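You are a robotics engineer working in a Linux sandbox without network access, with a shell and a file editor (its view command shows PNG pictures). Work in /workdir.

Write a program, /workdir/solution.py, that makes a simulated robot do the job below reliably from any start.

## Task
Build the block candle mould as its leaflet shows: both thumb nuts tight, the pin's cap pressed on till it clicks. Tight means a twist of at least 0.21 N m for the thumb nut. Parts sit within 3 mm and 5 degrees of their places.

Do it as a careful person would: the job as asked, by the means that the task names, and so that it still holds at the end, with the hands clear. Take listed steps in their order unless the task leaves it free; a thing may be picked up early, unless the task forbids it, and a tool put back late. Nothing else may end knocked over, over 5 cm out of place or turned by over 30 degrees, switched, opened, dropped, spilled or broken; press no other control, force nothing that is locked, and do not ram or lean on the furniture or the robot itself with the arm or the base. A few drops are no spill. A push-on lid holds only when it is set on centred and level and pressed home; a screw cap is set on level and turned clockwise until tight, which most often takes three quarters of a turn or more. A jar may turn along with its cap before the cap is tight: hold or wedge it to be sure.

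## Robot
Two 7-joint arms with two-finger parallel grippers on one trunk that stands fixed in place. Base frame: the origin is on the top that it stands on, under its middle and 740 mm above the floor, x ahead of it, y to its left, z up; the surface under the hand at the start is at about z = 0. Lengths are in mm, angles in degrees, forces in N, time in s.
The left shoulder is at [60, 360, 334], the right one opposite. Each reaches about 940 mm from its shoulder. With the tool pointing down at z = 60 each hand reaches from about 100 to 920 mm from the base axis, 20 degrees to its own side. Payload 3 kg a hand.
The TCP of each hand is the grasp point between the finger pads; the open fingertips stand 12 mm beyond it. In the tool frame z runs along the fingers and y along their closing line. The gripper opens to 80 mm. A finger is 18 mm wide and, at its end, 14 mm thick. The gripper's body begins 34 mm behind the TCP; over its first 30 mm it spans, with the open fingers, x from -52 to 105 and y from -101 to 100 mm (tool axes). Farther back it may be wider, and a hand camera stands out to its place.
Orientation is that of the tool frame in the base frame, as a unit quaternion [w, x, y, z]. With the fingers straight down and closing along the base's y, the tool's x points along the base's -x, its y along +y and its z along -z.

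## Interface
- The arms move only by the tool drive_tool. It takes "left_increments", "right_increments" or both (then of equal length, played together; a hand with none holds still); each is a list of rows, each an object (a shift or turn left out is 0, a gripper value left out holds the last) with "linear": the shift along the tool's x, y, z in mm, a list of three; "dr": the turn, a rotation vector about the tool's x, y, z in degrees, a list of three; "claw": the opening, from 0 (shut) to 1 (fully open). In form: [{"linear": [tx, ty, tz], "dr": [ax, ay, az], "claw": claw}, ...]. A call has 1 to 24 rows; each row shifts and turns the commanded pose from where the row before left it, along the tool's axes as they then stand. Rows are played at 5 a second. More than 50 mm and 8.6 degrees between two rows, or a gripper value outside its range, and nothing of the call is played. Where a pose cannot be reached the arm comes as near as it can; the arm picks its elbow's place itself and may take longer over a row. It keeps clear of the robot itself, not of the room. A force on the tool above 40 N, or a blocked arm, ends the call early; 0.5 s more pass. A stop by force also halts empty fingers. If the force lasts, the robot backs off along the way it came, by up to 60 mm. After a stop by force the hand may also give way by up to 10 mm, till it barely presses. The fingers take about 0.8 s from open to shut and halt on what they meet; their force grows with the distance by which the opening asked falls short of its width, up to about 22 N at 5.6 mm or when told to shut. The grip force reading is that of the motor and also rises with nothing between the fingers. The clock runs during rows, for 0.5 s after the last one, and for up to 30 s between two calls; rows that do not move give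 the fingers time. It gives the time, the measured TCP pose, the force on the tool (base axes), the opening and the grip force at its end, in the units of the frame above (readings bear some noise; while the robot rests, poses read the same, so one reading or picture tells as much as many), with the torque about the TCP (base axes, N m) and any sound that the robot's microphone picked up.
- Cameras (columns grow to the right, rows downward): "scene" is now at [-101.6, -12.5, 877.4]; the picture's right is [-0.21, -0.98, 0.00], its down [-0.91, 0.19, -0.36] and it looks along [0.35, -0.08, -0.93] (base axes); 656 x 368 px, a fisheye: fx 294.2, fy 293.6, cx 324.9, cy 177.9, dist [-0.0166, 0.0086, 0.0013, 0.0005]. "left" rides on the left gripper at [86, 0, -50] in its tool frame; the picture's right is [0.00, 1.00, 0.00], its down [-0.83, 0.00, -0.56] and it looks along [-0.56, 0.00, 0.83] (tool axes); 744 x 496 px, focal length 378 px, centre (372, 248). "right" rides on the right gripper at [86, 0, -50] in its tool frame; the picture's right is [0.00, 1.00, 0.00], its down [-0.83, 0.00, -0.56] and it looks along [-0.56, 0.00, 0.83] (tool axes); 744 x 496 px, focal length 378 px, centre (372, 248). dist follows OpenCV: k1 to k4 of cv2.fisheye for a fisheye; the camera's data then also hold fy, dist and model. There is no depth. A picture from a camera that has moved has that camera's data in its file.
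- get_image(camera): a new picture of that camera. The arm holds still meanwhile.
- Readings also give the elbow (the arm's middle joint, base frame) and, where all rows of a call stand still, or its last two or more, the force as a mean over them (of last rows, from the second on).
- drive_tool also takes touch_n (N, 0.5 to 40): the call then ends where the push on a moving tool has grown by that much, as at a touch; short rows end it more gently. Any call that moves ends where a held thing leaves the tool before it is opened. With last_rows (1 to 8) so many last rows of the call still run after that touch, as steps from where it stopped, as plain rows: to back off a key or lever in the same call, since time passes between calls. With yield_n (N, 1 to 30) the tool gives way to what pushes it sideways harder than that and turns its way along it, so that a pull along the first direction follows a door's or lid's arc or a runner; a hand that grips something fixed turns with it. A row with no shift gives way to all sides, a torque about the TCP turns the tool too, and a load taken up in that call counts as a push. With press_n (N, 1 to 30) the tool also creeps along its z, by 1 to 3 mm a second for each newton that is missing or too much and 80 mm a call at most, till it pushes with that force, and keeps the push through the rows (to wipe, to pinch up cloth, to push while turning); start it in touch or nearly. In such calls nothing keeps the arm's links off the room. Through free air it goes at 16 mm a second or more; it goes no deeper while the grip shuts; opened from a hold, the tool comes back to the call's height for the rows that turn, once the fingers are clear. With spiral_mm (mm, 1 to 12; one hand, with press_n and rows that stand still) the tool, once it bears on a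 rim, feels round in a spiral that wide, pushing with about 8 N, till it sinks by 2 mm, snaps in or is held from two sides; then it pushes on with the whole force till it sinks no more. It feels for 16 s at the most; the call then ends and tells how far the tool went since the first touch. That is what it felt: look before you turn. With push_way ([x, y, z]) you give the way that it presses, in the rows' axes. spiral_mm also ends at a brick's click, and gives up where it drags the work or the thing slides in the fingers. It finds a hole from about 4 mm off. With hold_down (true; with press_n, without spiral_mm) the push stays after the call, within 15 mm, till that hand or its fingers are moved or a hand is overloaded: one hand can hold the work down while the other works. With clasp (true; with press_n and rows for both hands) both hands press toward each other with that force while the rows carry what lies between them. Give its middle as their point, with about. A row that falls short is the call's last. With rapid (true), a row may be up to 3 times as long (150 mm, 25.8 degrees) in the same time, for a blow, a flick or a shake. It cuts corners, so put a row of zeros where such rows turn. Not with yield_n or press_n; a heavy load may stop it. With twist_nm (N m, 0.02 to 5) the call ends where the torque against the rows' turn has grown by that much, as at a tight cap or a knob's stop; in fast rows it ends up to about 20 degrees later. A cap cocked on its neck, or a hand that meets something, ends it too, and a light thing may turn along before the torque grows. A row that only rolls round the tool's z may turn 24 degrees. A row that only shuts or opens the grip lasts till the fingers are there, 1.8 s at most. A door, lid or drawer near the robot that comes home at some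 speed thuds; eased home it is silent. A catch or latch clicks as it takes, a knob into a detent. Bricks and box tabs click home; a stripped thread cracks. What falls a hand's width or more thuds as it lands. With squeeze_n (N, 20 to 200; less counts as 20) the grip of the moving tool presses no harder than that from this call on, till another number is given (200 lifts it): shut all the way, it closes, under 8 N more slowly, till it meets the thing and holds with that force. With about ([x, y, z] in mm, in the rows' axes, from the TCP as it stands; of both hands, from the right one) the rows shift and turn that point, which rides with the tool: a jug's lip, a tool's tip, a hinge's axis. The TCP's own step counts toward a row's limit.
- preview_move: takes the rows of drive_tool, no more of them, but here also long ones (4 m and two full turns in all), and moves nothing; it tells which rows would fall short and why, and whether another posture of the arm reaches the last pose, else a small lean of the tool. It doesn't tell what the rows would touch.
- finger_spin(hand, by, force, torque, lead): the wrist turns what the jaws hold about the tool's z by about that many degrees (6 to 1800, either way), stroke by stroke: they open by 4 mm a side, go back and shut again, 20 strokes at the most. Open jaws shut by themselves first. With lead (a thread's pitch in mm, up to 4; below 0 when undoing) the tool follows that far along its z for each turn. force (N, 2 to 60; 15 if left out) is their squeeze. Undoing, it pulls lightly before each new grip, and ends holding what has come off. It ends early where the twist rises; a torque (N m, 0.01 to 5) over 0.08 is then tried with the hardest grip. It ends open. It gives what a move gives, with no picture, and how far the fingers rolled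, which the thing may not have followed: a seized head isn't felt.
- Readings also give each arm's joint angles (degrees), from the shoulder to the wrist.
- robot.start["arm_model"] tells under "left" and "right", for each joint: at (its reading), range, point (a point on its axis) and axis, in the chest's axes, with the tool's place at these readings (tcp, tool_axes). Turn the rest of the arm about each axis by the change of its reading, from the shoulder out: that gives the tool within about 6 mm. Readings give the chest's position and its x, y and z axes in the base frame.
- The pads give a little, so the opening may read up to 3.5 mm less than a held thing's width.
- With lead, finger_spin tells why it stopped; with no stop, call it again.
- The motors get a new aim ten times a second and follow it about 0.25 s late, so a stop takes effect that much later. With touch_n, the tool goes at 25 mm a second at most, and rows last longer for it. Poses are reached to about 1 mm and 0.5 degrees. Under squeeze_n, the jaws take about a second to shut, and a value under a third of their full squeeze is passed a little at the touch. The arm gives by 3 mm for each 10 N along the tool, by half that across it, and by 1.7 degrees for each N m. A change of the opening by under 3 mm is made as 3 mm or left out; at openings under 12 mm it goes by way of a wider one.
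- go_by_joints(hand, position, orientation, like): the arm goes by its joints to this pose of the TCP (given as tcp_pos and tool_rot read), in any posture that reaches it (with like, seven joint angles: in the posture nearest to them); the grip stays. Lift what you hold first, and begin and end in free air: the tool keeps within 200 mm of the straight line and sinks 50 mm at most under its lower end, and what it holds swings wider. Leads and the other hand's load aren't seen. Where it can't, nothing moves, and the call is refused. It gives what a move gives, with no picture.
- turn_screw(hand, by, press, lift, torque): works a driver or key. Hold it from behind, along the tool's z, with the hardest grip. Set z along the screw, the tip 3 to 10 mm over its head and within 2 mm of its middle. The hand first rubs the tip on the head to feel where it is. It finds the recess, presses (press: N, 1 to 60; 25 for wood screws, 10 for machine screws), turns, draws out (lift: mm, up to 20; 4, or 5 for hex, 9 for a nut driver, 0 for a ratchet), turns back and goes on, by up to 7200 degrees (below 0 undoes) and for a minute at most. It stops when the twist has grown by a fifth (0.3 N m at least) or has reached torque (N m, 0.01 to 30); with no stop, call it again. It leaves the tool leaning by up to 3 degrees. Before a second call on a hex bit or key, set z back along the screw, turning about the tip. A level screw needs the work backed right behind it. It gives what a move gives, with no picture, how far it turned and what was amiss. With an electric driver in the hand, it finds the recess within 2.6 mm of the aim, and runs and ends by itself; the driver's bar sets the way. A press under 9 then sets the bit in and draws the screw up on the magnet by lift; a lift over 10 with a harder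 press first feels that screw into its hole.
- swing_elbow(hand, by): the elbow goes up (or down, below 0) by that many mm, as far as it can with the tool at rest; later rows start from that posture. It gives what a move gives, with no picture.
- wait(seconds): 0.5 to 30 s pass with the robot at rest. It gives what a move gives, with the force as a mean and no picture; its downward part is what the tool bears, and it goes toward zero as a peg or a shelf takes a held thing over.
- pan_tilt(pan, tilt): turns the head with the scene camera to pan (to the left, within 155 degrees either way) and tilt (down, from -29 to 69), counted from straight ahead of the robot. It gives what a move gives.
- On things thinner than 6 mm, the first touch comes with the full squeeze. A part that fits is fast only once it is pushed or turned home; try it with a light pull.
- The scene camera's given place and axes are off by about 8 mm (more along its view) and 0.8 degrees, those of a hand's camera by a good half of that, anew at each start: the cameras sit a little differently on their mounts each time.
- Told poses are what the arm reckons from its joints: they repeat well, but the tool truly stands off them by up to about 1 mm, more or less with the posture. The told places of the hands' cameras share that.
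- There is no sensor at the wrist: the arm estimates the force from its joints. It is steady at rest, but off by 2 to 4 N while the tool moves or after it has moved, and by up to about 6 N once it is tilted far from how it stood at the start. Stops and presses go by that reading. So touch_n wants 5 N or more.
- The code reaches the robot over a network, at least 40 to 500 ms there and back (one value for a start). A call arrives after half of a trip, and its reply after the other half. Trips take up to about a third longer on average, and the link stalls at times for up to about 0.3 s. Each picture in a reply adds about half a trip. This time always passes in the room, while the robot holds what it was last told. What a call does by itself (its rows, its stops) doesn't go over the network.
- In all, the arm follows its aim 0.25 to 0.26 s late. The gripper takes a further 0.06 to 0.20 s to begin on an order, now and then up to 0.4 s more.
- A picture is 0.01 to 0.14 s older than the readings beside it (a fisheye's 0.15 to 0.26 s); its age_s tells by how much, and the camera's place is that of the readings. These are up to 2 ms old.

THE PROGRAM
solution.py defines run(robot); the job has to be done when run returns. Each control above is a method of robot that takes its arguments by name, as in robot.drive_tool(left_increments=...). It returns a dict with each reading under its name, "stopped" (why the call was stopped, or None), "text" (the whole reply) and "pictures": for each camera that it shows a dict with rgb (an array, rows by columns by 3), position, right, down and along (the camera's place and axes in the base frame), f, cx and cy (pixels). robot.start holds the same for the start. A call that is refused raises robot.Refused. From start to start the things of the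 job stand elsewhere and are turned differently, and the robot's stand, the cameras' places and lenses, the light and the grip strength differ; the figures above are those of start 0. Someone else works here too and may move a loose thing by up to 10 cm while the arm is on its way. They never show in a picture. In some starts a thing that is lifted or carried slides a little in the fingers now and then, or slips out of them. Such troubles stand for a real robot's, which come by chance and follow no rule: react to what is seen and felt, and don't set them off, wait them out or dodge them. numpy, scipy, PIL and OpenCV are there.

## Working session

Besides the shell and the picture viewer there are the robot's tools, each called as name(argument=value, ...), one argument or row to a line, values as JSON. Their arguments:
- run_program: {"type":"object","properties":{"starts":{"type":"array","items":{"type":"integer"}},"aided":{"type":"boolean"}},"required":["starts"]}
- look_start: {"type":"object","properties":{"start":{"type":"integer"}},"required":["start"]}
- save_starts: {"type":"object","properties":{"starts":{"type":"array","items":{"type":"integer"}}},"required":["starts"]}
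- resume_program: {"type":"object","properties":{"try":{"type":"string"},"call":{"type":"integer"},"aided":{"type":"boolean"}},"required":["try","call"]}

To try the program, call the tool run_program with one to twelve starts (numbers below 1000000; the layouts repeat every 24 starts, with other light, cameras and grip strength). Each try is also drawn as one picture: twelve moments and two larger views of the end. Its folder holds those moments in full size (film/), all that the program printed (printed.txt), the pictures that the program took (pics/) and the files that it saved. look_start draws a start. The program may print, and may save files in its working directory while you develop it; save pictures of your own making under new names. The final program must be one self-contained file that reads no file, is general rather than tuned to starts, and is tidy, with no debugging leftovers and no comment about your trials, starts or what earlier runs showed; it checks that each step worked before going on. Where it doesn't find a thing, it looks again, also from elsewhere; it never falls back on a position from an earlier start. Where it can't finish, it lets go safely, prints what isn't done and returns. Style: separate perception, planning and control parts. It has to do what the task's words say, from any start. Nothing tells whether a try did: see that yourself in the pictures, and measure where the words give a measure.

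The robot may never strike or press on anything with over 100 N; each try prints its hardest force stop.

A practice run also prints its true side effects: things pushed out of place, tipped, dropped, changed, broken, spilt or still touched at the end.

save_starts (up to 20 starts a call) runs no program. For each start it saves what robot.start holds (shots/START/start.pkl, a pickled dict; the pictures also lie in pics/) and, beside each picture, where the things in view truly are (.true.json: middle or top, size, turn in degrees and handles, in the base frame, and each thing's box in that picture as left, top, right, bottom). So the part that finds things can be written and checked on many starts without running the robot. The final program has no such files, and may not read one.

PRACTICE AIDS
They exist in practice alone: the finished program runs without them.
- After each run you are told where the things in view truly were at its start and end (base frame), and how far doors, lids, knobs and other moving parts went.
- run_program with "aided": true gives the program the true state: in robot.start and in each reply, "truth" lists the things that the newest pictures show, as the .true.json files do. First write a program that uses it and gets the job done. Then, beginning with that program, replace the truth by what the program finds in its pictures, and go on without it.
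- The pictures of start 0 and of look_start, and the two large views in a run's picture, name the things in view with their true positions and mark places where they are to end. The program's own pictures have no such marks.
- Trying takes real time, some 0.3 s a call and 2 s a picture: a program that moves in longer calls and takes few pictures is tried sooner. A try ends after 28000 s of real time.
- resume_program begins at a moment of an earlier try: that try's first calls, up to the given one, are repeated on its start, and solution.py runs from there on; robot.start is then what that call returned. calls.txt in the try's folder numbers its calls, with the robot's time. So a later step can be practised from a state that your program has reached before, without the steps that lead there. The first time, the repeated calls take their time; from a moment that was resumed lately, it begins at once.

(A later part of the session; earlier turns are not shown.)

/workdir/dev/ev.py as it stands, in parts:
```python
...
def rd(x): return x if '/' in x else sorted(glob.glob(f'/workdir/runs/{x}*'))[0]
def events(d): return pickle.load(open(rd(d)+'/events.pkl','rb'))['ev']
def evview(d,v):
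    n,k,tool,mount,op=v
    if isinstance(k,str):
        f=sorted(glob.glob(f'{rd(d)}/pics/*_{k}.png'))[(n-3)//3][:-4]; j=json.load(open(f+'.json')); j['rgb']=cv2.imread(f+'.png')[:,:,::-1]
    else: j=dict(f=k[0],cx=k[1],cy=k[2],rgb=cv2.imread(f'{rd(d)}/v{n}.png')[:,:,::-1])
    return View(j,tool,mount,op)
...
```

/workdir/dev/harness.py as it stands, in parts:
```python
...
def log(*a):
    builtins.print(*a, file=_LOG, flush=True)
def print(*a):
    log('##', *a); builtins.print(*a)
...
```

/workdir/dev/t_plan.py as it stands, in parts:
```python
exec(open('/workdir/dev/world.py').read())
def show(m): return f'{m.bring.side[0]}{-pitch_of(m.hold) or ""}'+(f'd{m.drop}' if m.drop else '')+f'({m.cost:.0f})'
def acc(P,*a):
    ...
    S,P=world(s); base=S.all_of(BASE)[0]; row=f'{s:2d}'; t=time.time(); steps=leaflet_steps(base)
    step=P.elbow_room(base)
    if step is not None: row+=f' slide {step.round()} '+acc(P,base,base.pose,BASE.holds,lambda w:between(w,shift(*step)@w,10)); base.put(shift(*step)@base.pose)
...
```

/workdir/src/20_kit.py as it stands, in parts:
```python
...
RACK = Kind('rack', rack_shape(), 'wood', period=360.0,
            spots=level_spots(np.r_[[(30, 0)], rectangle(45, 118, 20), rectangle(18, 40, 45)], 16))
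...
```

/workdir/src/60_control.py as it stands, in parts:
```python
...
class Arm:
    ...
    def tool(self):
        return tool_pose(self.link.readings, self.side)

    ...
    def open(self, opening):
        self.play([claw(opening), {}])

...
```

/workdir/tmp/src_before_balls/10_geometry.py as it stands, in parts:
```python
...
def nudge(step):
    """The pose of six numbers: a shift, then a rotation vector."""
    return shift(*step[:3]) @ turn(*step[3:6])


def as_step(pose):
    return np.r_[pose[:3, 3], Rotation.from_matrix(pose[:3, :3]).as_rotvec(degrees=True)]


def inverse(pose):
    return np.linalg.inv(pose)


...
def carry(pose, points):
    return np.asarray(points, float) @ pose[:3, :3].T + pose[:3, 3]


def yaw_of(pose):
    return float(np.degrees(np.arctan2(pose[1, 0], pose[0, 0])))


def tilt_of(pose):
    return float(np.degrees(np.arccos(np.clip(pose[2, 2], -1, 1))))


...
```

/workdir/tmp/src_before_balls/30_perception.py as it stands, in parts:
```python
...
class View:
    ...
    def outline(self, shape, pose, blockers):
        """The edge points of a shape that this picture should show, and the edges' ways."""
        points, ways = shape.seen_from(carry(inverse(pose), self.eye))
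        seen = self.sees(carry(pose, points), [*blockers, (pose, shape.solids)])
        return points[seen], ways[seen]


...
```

```bash
cd /workdir; cat > /tmp/t2.py <<'P'
import sys; sys.argv=['x']
exec(open('/workdir/dev/ev.py').read())
E=events('034_start32')
L=open(rd('034_start32')+'/log.txt').read().split('\n')
k=[i for i,l in enumerate(L) if l.startswith('calibrated left')][0]
print('\n'.join(l[:200] for l in L[k-42:k+4]))
P
OMP_NUM_THREADS=1 python3 /tmp/t2.py; grep -h calibrated runs/03[34]*/log.txt
```

```text
242 438s go_by r 0  p [316.6   4.5 395.7] z [-0.48 -0.14] F [ 0.5 -0.1  0.5] M [-0.14 -0.1   0.  ] w 25.9 [ -38   41  104  112  -14   98 -120]  
243 441s go_by r 0  p [ 463.8 -331.9  324.3] z [-0.55 -0.23] F [0.5 0.6 0.1] M [-0.16 -0.02 -0.01] w 25.9 [-44  -2  51 120  -7  97 -63]  
244 443s go_by r 0  p [ 249.5 -590.3  539.6] z [ 0. -0.] F [ 0.1 -0.7 -1. ] M [-0.07 -0.11 -0.12] w 25.9 [-46 -44  -2 127  -2  97  -3]  
245 446s go_by l 0  p [242.6  67.5 329.3] z [-0.29  0.48] F [-1.6 -0.4 -1. ] M [-0.12  0.05  0.  ] w 79.9 [ 62 -13  -3 131  -1  96   1]  
246 447s drive l 1  p [242.9  67.8 329.4] z [-0.29  0.47] F [-1.2 -0.2 -0.2] M [-0.15  0.05  0.06] w 79.9   
247 image left
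   track 108 rack [247] d [-5.55 -0.56  6.51  0.01  0.03 -0.06] z 6.7 sup 0.98 199
248 449s go_by l 0  p [158.7 116.  375.4] z [-0.38  0.38] F [-0.1 -0.5 -1.7] M [0.   0.13 0.05] w 79.9 [ 46 -33  12 141  12 103 -20]  
249 451s go_by l 0  p [169.1 187.2 317. ] z [-0.08  0.12] F [0.4 0.2 0.5] M [-0.11  0.12  0.14] w 79.9 [ 26 -70  26 166  21  90 -25]  
250 452s drive l 1  p [168.9 187.  317.2] z [-0.08  0.12] F [0.4 0.1 0.4] M [-0.1   0.13  0.15] w 79.9   
251 image left
   track 109 rack [251] d [-7.9  -0.74  3.81  0.14  0.19  0.12] z 4.0 sup 0.93 256
252 455s go_by l 0  p [145.4  88.8 323.1] z [-0.21 -0.04] F [-0.7  0.8  0.9] M [-0.25  0.03  0.03] w 79.9 [ 31 -55  30 159  35  81  51]  
253 456s drive l 1  p [145.3  88.9 323. ] z [-0.21 -0.04] F [-0.6  0.9  0.7] M [-0.26  0.03  0.04] w 79.9   
254 image left
   track 110 rack [254] d [-1.94 -8.08  3.69 -0.24 -0.03  0.11] z 3.9 sup 0.96 205
255 458s go_by l 0  p [261.8 113.8 329.7] z [-0.55 -0.12] F [ 0.9  1.5 -3.9] M [-0.31  0.42 -0.03] w 79.9 [ 36 -27  -1 146  24  86  41]  
256 459s drive l 1  p [261.6 113.9 329.7] z [-0.55 -0.12] F [ 1.   1.6 -3.7] M [-0.33  0.41 -0.03] w 79.9   
257 image left
   track 111 rack [257] d [-1.93 -6.56  6.59 -0.29 -0.09 -0.01] z 6.8 sup 0.98 201
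258 462s go_by l 0  p [222.1 125.3 331.4] z [-0.07 -0.49] F [-0.5  1.5 -1.9] M [-0.27 -0.15 -0.05] w 79.9 [  4 -75  30 170  60  84  88]  
259 463s drive l 1  p [222.1 125.2 331.6] z [-0.07 -0.49] F [-0.4  1.5 -2. ] M [-0.28 -0.15 -0.05] w 79.9   
260 image left
   track 112 rack [260] d [ 4.88 -4.03  5.9  -0.2  -0.34  0.07] z 6.1 sup 0.98 200
261 467s go_by l 0  p [209.1  81.4 369.7] z [-0.01 -0.02] F [-2.8  1.  -1. ] M [-0.14 -0.22 -0.05] w 79.9 [ 40 -47  17 153  14  73   6]  
262 469s go_by l 0  p [193.6  70.3 329.5] z [0.35 0.44] F [-1.6 -0.1 -0.8] M [-0.27  0.03 -0.02] w 79.9 [ 77 -27   3 146 -24  85 -42]  
263 470s drive l 1  p [193.6  70.4 329.6] z [0.35 0.44] F [-1.6 -0.1 -0.7] M [-0.25  0.04 -0.02] w 79.9   
264 image left
   track 113 rack [264] d [-1.37  4.38  5.99  0.16 -0.14 -0.07] z 6.2 sup 1.0 199
265 473s go_by l 0  p [267.2 164.5 323.3] z [0.12 0.17] F [-0.2  1.3 -0.4] M [-0.3   0.03 -0.26] w 79.9 [ 32 -50  17 162   1  69 -86]  
266 474s drive l 1  p [267.1 164.2 323.5] z [0.12 0.17] F [-0.2  1.2 -0.4] M [-0.31  0.02 -0.26] w 79.9   
267 image left
   track 114 rack [267] d [-2.59  6.88  4.17  0.32 -0.26  0.09] z 4.4 sup 0.9 262
268 476s go_by l 0  p [198.3 103.5 332. ] z [0.5  0.01] F [-1.   1.9 -0.3] M [-0.22  0.01 -0.09] w 79.9 [  22  -84   54  167   36   67 -142]  
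269 477s drive l 1  p [198.3 103.5 332.2] z [0.5  0.01] F [-1.   1.9 -0.4] M [-0.23  0.   -0.1 ] w 79.9   
270 image left
   track 115 rack [270] d [ 4.03  6.28  6.19  0.17 -0.4   0.02] z 6.4 sup 0.99 199
271 481s go_by l 0  p [139.1  10.2 407.1] z [-0.17  0.21] F [-1.9 -0.4 -0.8] M [-0.22 -0.11 -0.11] w 79.9 [ 40 -31  28 132  17  92 -70]  
272 483s go_by l 0  p [300.9 -23.5 293.9] z [-0.43  0.69] F [ 0.4  0.6 -2.3] M [-0.08  0.22  0.16] w 79.9 [ 52  22   7  96  -1 117   2]  
273 484s drive l 1  p [300.8 -23.3 294. ] z [-0.44  0.69] F [ 0.3  0.5 -2.3] M [-0.07  0.21  0.16] w 79.9   
274 image left
   track 116 rack [274] d [-3.37  1.49  7.91 -0.2   0.11 -0.13] z 8.1 sup 0.98 192
calibrated left 9 0.54 [-4.25  1.04  6.2  -0.47 -0.02 -1.99]
   track 117 rack [247, 251, 254, 257, 260, 264, 267, 270, 274] d [ 0.49 -0.42  0.18  0.02 -0.15  1.98] z 0.4 sup 0.87 1918
  at [219.24 104.04   0.39  -0.13  -0.12 -98.56]
275 488s drive l 2  p [300.8 -23.3 293.9] z [-0.44  0.69] F [ 0.3  0.6 -2.4] M [-0.07  0.21  0.16] w 33.7   
calibrated right 6 0.15 [0.27 0.34 5.95 0.51 0.16 0.61]
calibrated left 9 0.15 [-4.49 -0.62 -7.42 -0.02  0.16 -0.11]
calibrated right 8 0.15 [ 0.34 -2.88 -6.76  0.43  0.08  0.03]
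calibrated left 7 0.13 [-2.79  1.3   0.63  0.2  -0.07 -0.05]
calibrated right 9 0.18 [ 0.05 -3.16  7.36  0.02 -0.29 -0.25]
calibrated left 9 0.13 [ 1.69  0.08 -7.83 -0.06  0.14  0.17]
calibrated right 9 0.21 [-1.79 -0.63 -0.74  0.11  0.2   0.11]
calibrated left 9 0.13 [-1.16 -2.83  2.21 -0.05 -0.04 -0.15]
calibrated right 9 0.17 [-1.18  1.81  5.24  0.31 -0.06  0.07]
calibrated right 9 0.18 [-6.17 -1.4  -4.94 -0.1  -0.26  0.02]
calibrated left 9 0.16 [-2.47  4.32 -9.21  0.18 -0.05 -0.01]
calibrated right 9 0.15 [ 1.57 -0.46  3.09  0.59  0.31 -0.37]
calibrated left 9 0.54 [-4.25  1.04  6.2  -0.47 -0.02 -1.99]
calibrated right 8 0.16 [-0.42 -4.47  3.54 -0.02  0.17  0.16]
calibrated left 7 0.09 [ 2.2   1.34  1.96 -0.24 -0.12  0.11]
calibrated right 8 0.24 [ 3.34  1.08 -5.77 -0.03  0.05  0.37]
calibrated left 8 0.17 [-0.48 -1.38 -1.07 -0.61 -0.33 -0.38]
calibrated right 9 0.14 [ 0.35 -4.13  3.65 -0.13  0.2   0.1 ]
calibrated left 7 0.19 [ 4.59  4.12  1.83 -0.29  0.32 -0.09]
calibrated right 7 0.17 [ 1.52 -0.21  0.71  0.21  0.33  0.1 ]
calibrated left 6 0.11 [-0.36 -1.99  4.11 -0.15  0.03  0.18]
calibrated right 9 0.18 [ 1.97 -4.01  4.69  0.18  0.2  -0.13]
calibrated left 9 0.16 [ 0.08  1.41  0.43  0.01 -0.23 -0.12]
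```

```bash
cd /workdir; cat > /tmp/t2.py <<'P'
import sys; sys.argv=['x']
exec(open('/workdir/dev/ev.py').read())
d='034_start32'; E=events(d)[108:117]
views=[evview(d,e['views'][0]) for e in E]; poses=[e['pose'] for e in E]; shape=RACK.shape; blockers=E[0]['blockers']
print([as_step(inverse(views[0].mount)@v.mount).round(2).max() for v in views])
marks = [view.outline(shape, pose, blockers)[0][::5] for view, pose in zip(views, poses)]
seen = [view.pixels(carry(pose, points)) for view, pose, points in zip(views, poses, marks)]
def rows(steps):
    mount, pose, rows = views[0].mount @ nudge(steps[:6]), poses[0] @ nudge(steps[6:]), []
    for view, points, pixels in zip(views, marks, seen):
        local = carry(inverse(view.tool @ mount) @ pose, points)
        rows.append((local[:, :2] / local[:, 2:] * view.focal + view.centre - pixels).ravel())
    return rows
def misses(s): return np.concatenate([*rows(s), s[:6] / [5, 5, 5, 0.5, 0.5, 0.5]])
for kw in ({'loss':'soft_l1','f_scale':0.5},{},{'diff_step':1e-3},{'jac':'3-point'}):
  for x0 in (np.zeros(12),np.full(12,0.1)):
    r=least_squares(misses,x0,**kw); print(kw,r.status,r.nfev,round(r.cost,1),r.x.round(2),[round(float(np.sqrt(np.mean(x**2))),2) for x in rows(r.x)])
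print(as_step(poses[0])); print(poses[0][:3,:3].T@poses[0][:3,:3])
P
OMP_NUM_THREADS=1 python3 /tmp/t2.py
```

```text
[np.float64(-0.0), np.float64(-0.0), np.float64(-0.0), np.float64(-0.0), np.float64(-0.0), np.float64(-0.0), np.float64(-0.0), np.float64(-0.0), np.float64(-0.0)]
{'loss': 'soft_l1', 'f_scale': 0.5} 2 11 75.9 [-4.25  1.04  6.2  -0.47 -0.02 -1.99  6.04  0.17 -6.34 -0.05 -0.34  2.02] [0.4, 0.49, 0.37, 0.32, 0.58, 0.86, 0.26, 0.73, 0.42]
{'loss': 'soft_l1', 'f_scale': 0.5} 2 12 75.9 [-4.25  1.05  6.2  -0.47 -0.02 -1.99  6.04  0.17 -6.34 -0.05 -0.34  2.02] [0.4, 0.49, 0.37, 0.32, 0.58, 0.86, 0.26, 0.73, 0.42]
{} 2 9 108.8 [-3.75  1.24  6.06 -0.44 -0.09 -1.32  5.97  0.22 -6.28 -0.04 -0.31  1.34] [0.39, 0.52, 0.42, 0.34, 0.52, 0.85, 0.33, 0.71, 0.39]
{} 2 10 108.8 [-3.74  1.24  6.06 -0.44 -0.09 -1.32  5.97  0.22 -6.28 -0.04 -0.31  1.34] [0.39, 0.52, 0.42, 0.34, 0.52, 0.85, 0.33, 0.71, 0.39]
{'diff_step': 0.001} 2 9 108.8 [-3.75  1.24  6.06 -0.44 -0.09 -1.32  5.97  0.22 -6.28 -0.04 -0.31  1.34] [0.39, 0.52, 0.42, 0.34, 0.52, 0.85, 0.33, 0.71, 0.39]
{'diff_step': 0.001} 2 10 108.8 [-3.75  1.24  6.06 -0.44 -0.09 -1.32  5.97  0.22 -6.28 -0.04 -0.31  1.34] [0.39, 0.52, 0.42, 0.34, 0.52, 0.85, 0.33, 0.71, 0.39]
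{'jac': '3-point'} 2 9 108.8 [-3.75  1.24  6.06 -0.44 -0.09 -1.32  5.97  0.22 -6.28 -0.04 -0.31  1.34] [0.39, 0.52, 0.42, 0.34, 0.52, 0.85, 0.33, 0.71, 0.39]
{'jac': '3-point'} 2 10 108.8 [-3.75  1.24  6.06 -0.44 -0.09 -1.32  5.97  0.22 -6.28 -0.04 -0.31  1.34] [0.39, 0.52, 0.42, 0.34, 0.52, 0.85, 0.33, 0.71, 0.39]
[ 220.21  110.      6.72    0.03    0.02 -100.6 ]
[[ 1.  0. -0.]
 [ 0.  1. -0.]
 [-0. -0.  1.]]
```

```bash
cd /workdir; cat > /tmp/t2.py <<'P'
import sys; sys.argv=['x']
exec(open('/workdir/dev/ev.py').read())
class V: pass
def tm(views,poses,sig,pr):
    def misses(steps):
        mount, pose = views[0].mount @ nudge(steps[:6]), poses[0] @ nudge(steps[6:])
        offs = [as_step(inverse(pose) @ view.tool @ mount @ inverse(view.tool@view.mount) @ seen) for view, seen in zip(views, poses)]
        return np.r_[(np.array(offs) / sig).ravel(), steps[:6] / [5, 5, 5, pr, pr, pr]]
    r=least_squares(misses,np.zeros(12),loss='soft_l1'); o=misses(r.x)[:-6].reshape(-1,6)*sig
    return r.x[:6], poses[0]@nudge(r.x[6:]), np.sqrt((o**2).mean(0))
import re
for d in sorted(glob.glob('/workdir/runs/03[34]*')):
    E=events(d); L=open(d+'/log.txt').read().split('\n'); ref={}
    for k,l in enumerate(L):
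        if l.startswith('calibrated'):
            n=int(L[k+1].split()[1]); nums=[v[0] for v in E[n]['views']]
            es=[e for e in E[:n] if len(e['views'])==1 and e['views'][0][0] in nums]
            views=[]
            for e in es: v=V(); v.tool,v.mount=e['views'][0][2:4]; views.append(v)
            x,p,o=tm(views,[e['pose'] for e in es],[.3,.3,.4,.12,.12,.05],.35)
            print(d[-7:],l.split()[1],es[0]['name'],l[l.index('['):],'new',x.round(2),'rms',o.round(2),'yaw old',round(yaw_of(E[n]['pose']),2),'new',round(yaw_of(p),2),'prior',round(yaw_of(E[n]['prior']),2),'z',round(p[2,3],2),'tilt',round(tilt_of(p),2))
P
OMP_NUM_THREADS=1 python3 /tmp/t2.py
```

```text
start24 right base [0.27 0.34 5.95 0.51 0.16 0.61] new [0.08 0.04 5.57 0.47 0.18 0.68] rms [0.12 0.15 0.36 0.14 0.2  0.02] yaw old 174.35 new 174.28 prior 174.93 z 0.15 tilt 0.12
start24 left rack [-4.49 -0.62 -7.42 -0.02  0.16 -0.11] new [-4.63 -0.29 -7.15  0.03  0.19  0.08] rms [0.12 0.19 0.31 0.17 0.16 0.02] yaw old -88.02 new -88.18 prior -87.9 z -0.82 tilt 0.17
start25 right base [ 0.34 -2.88 -6.76  0.43  0.08  0.03] new [ 0.16 -3.11 -7.22  0.38  0.11 -0.09] rms [0.1  0.17 0.23 0.11 0.11 0.02] yaw old 136.65 new 136.77 prior 136.41 z -0.31 tilt 0.1
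start25 left rack [-2.79  1.3   0.63  0.2  -0.07 -0.05] new [-2.43  1.53  0.67  0.23 -0.12  0.08] rms [0.09 0.12 0.37 0.09 0.08 0.03] yaw old -91.62 new -91.76 prior -92.43 z -0.42 tilt 0.08
start27 right base [ 0.05 -3.16  7.36  0.02 -0.29 -0.25] new [ 0.11 -3.44  7.06 -0.02 -0.3  -0.11] rms [0.19 0.18 0.4  0.12 0.14 0.03] yaw old 82.0 new 81.87 prior 81.79 z 0.34 tilt 0.14
start27 left rack [ 1.69  0.08 -7.83 -0.06  0.14  0.17] new [ 2.3   0.1  -7.64 -0.05  0.05  0.27] rms [0.12 0.09 0.14 0.06 0.09 0.02] yaw old -95.85 new -95.96 prior -96.02 z -0.56 tilt 0.15
start29 right base [-1.79 -0.63 -0.74  0.11  0.2   0.11] new [-1.84 -0.7  -1.06  0.1   0.21  0.21] rms [0.1  0.25 0.3  0.14 0.22 0.02] yaw old 90.56 new 90.47 prior 90.66 z -0.06 tilt 0.05
start29 left rack [-1.16 -2.83  2.21 -0.05 -0.04 -0.15] new [-1.1  -2.4   2.11  0.01 -0.05 -0.15] rms [0.13 0.11 0.22 0.11 0.04 0.02] yaw old -92.95 new -92.95 prior -92.96 z -0.94 tilt 0.03
start26 right base [-1.18  1.81  5.24  0.31 -0.06  0.07] new [-1.22  1.58  4.93  0.28 -0.06  0.25] rms [0.12 0.11 0.37 0.13 0.13 0.02] yaw old 91.27 new 91.08 prior 91.2 z -0.07 tilt 0.1
start31 right base [-6.17 -1.4  -4.94 -0.1  -0.26  0.02] new [-6.08 -1.24 -4.7  -0.08 -0.27 -0.25] rms [0.23 0.22 0.35 0.1  0.2  0.03] yaw old 26.4 new 26.67 prior 26.43 z -0.55 tilt 0.08
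start31 left rack [-2.47  4.32 -9.21  0.18 -0.05 -0.01] new [-2.33  3.76 -9.07  0.11 -0.07  0.22] rms [0.16 0.11 0.35 0.12 0.14 0.02] yaw old -99.25 new -99.49 prior -99.7 z -0.06 tilt 0.15
start32 right base [ 1.57 -0.46  3.09  0.59  0.31 -0.37] new [ 1.82 -0.42  2.82  0.59  0.27 -0.11] rms [0.18 0.14 0.31 0.11 0.16 0.02] yaw old 91.55 new 91.3 prior 91.11 z -0.11 tilt 0.1
start32 left rack [-4.25  1.04  6.2  -0.47 -0.02 -1.99] new [-3.    3.33  5.79 -0.16 -0.21 -0.33] rms [0.47 0.67 0.29 0.06 0.06 0.04] yaw old -98.56 new -100.23 prior -100.54 z 0.75 tilt 0.2
start34 right base [-0.42 -4.47  3.54 -0.02  0.17  0.16] new [-0.54 -4.23  2.85 -0.    0.19  0.05] rms [0.11 0.15 0.35 0.12 0.22 0.03] yaw old 36.28 new 36.39 prior 36.38 z 0.62 tilt 0.06
start34 left rack [ 2.2   1.34  1.96 -0.24 -0.12  0.11] new [ 1.95  1.17  2.04 -0.26 -0.09  0.12] rms [0.09 0.09 0.14 0.11 0.05 0.02] yaw old -89.33 new -89.33 prior -89.39 z -0.65 tilt 0.11
start36 right base [ 3.34  1.08 -5.77 -0.03  0.05  0.37] new [ 2.93  1.01 -5.45 -0.03  0.11 -0.21] rms [0.31 0.25 0.28 0.06 0.11 0.04] yaw old 98.11 new 98.7 prior 98.35 z -1.21 tilt 0.02
start36 left rack [-0.48 -1.38 -1.07 -0.61 -0.33 -0.38] new [-0.69 -1.69 -0.82 -0.65 -0.3  -0.27] rms [0.15 0.14 0.23 0.22 0.17 0.02] yaw old -91.15 new -91.25 prior -91.6 z 0.22 tilt 0.09
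start37 right base [ 0.35 -4.13  3.65 -0.13  0.2   0.1 ] new [ 0.34 -4.09  3.22 -0.13  0.2  -0.  ] rms [0.08 0.08 0.21 0.1  0.15 0.02] yaw old 15.44 new 15.53 prior 15.54 z -0.18 tilt 0.11
start37 left rack [ 4.59  4.12  1.83 -0.29  0.32 -0.09] new [ 5.55  3.62  2.02 -0.36  0.19  0.02] rms [0.16 0.15 0.35 0.16 0.24 0.04] yaw old -74.52 new -74.64 prior -74.44 z -0.32 tilt 0.06
start44 right base [ 1.52 -0.21  0.71  0.21  0.33  0.1 ] new [ 1.33 -0.34  0.12  0.19  0.36  0.3 ] rms [0.18 0.11 0.41 0.12 0.15 0.02] yaw old 11.43 new 11.22 prior 11.53 z 0.23 tilt 0.06
start44 left rack [-0.36 -1.99  4.11 -0.15  0.03  0.18] new [-0.62 -2.12  4.24 -0.16  0.06  0.11] rms [0.05 0.12 0.17 0.09 0.05 0.02] yaw old -86.38 new -86.31 prior -85.53 z -0.09 tilt 0.06
start46 right base [ 1.97 -4.01  4.69  0.18  0.2  -0.13] new [ 2.03 -3.95  4.21  0.18  0.19 -0.15] rms [0.14 0.21 0.32 0.22 0.18 0.04] yaw old 126.04 new 126.07 prior 125.99 z 0.41 tilt 0.07
start46 left rack [ 0.08  1.41  0.43  0.01 -0.23 -0.12] new [ 0.27  1.63  0.46  0.04 -0.26  0.05] rms [0.1  0.18 0.32 0.14 0.11 0.02] yaw old -91.22 new -91.39 prior -91.5 z -0.68 tilt 0.16
```

```bash
cd /workdir
sed -i 's/step=P.elbow_room(base)/step=next((x for x in P.elbow_room(base) if np.linalg.norm(x)<LIM and acc(P,base,base.pose,BASE.holds,lambda w:between(w,shift(*x)@w,10))!="NONE"),None)/; s/^def show/import os; LIM=float(os.environ.get("LIM",999))\ndef show/' dev/t_plan.py
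(LIM=46 OMP_NUM_THREADS=1 python3 dev/t_plan.py 0 4 15 20 > tmp/p46.txt 2>&1 &) ; (LIM=999 OMP_NUM_THREADS=1 python3 dev/t_plan.py 0 4 15 20 > tmp/p99.txt 2>&1 &); sleep 5; cp -r src tmp/src_before_recovery; echo started
```

```text
started
```

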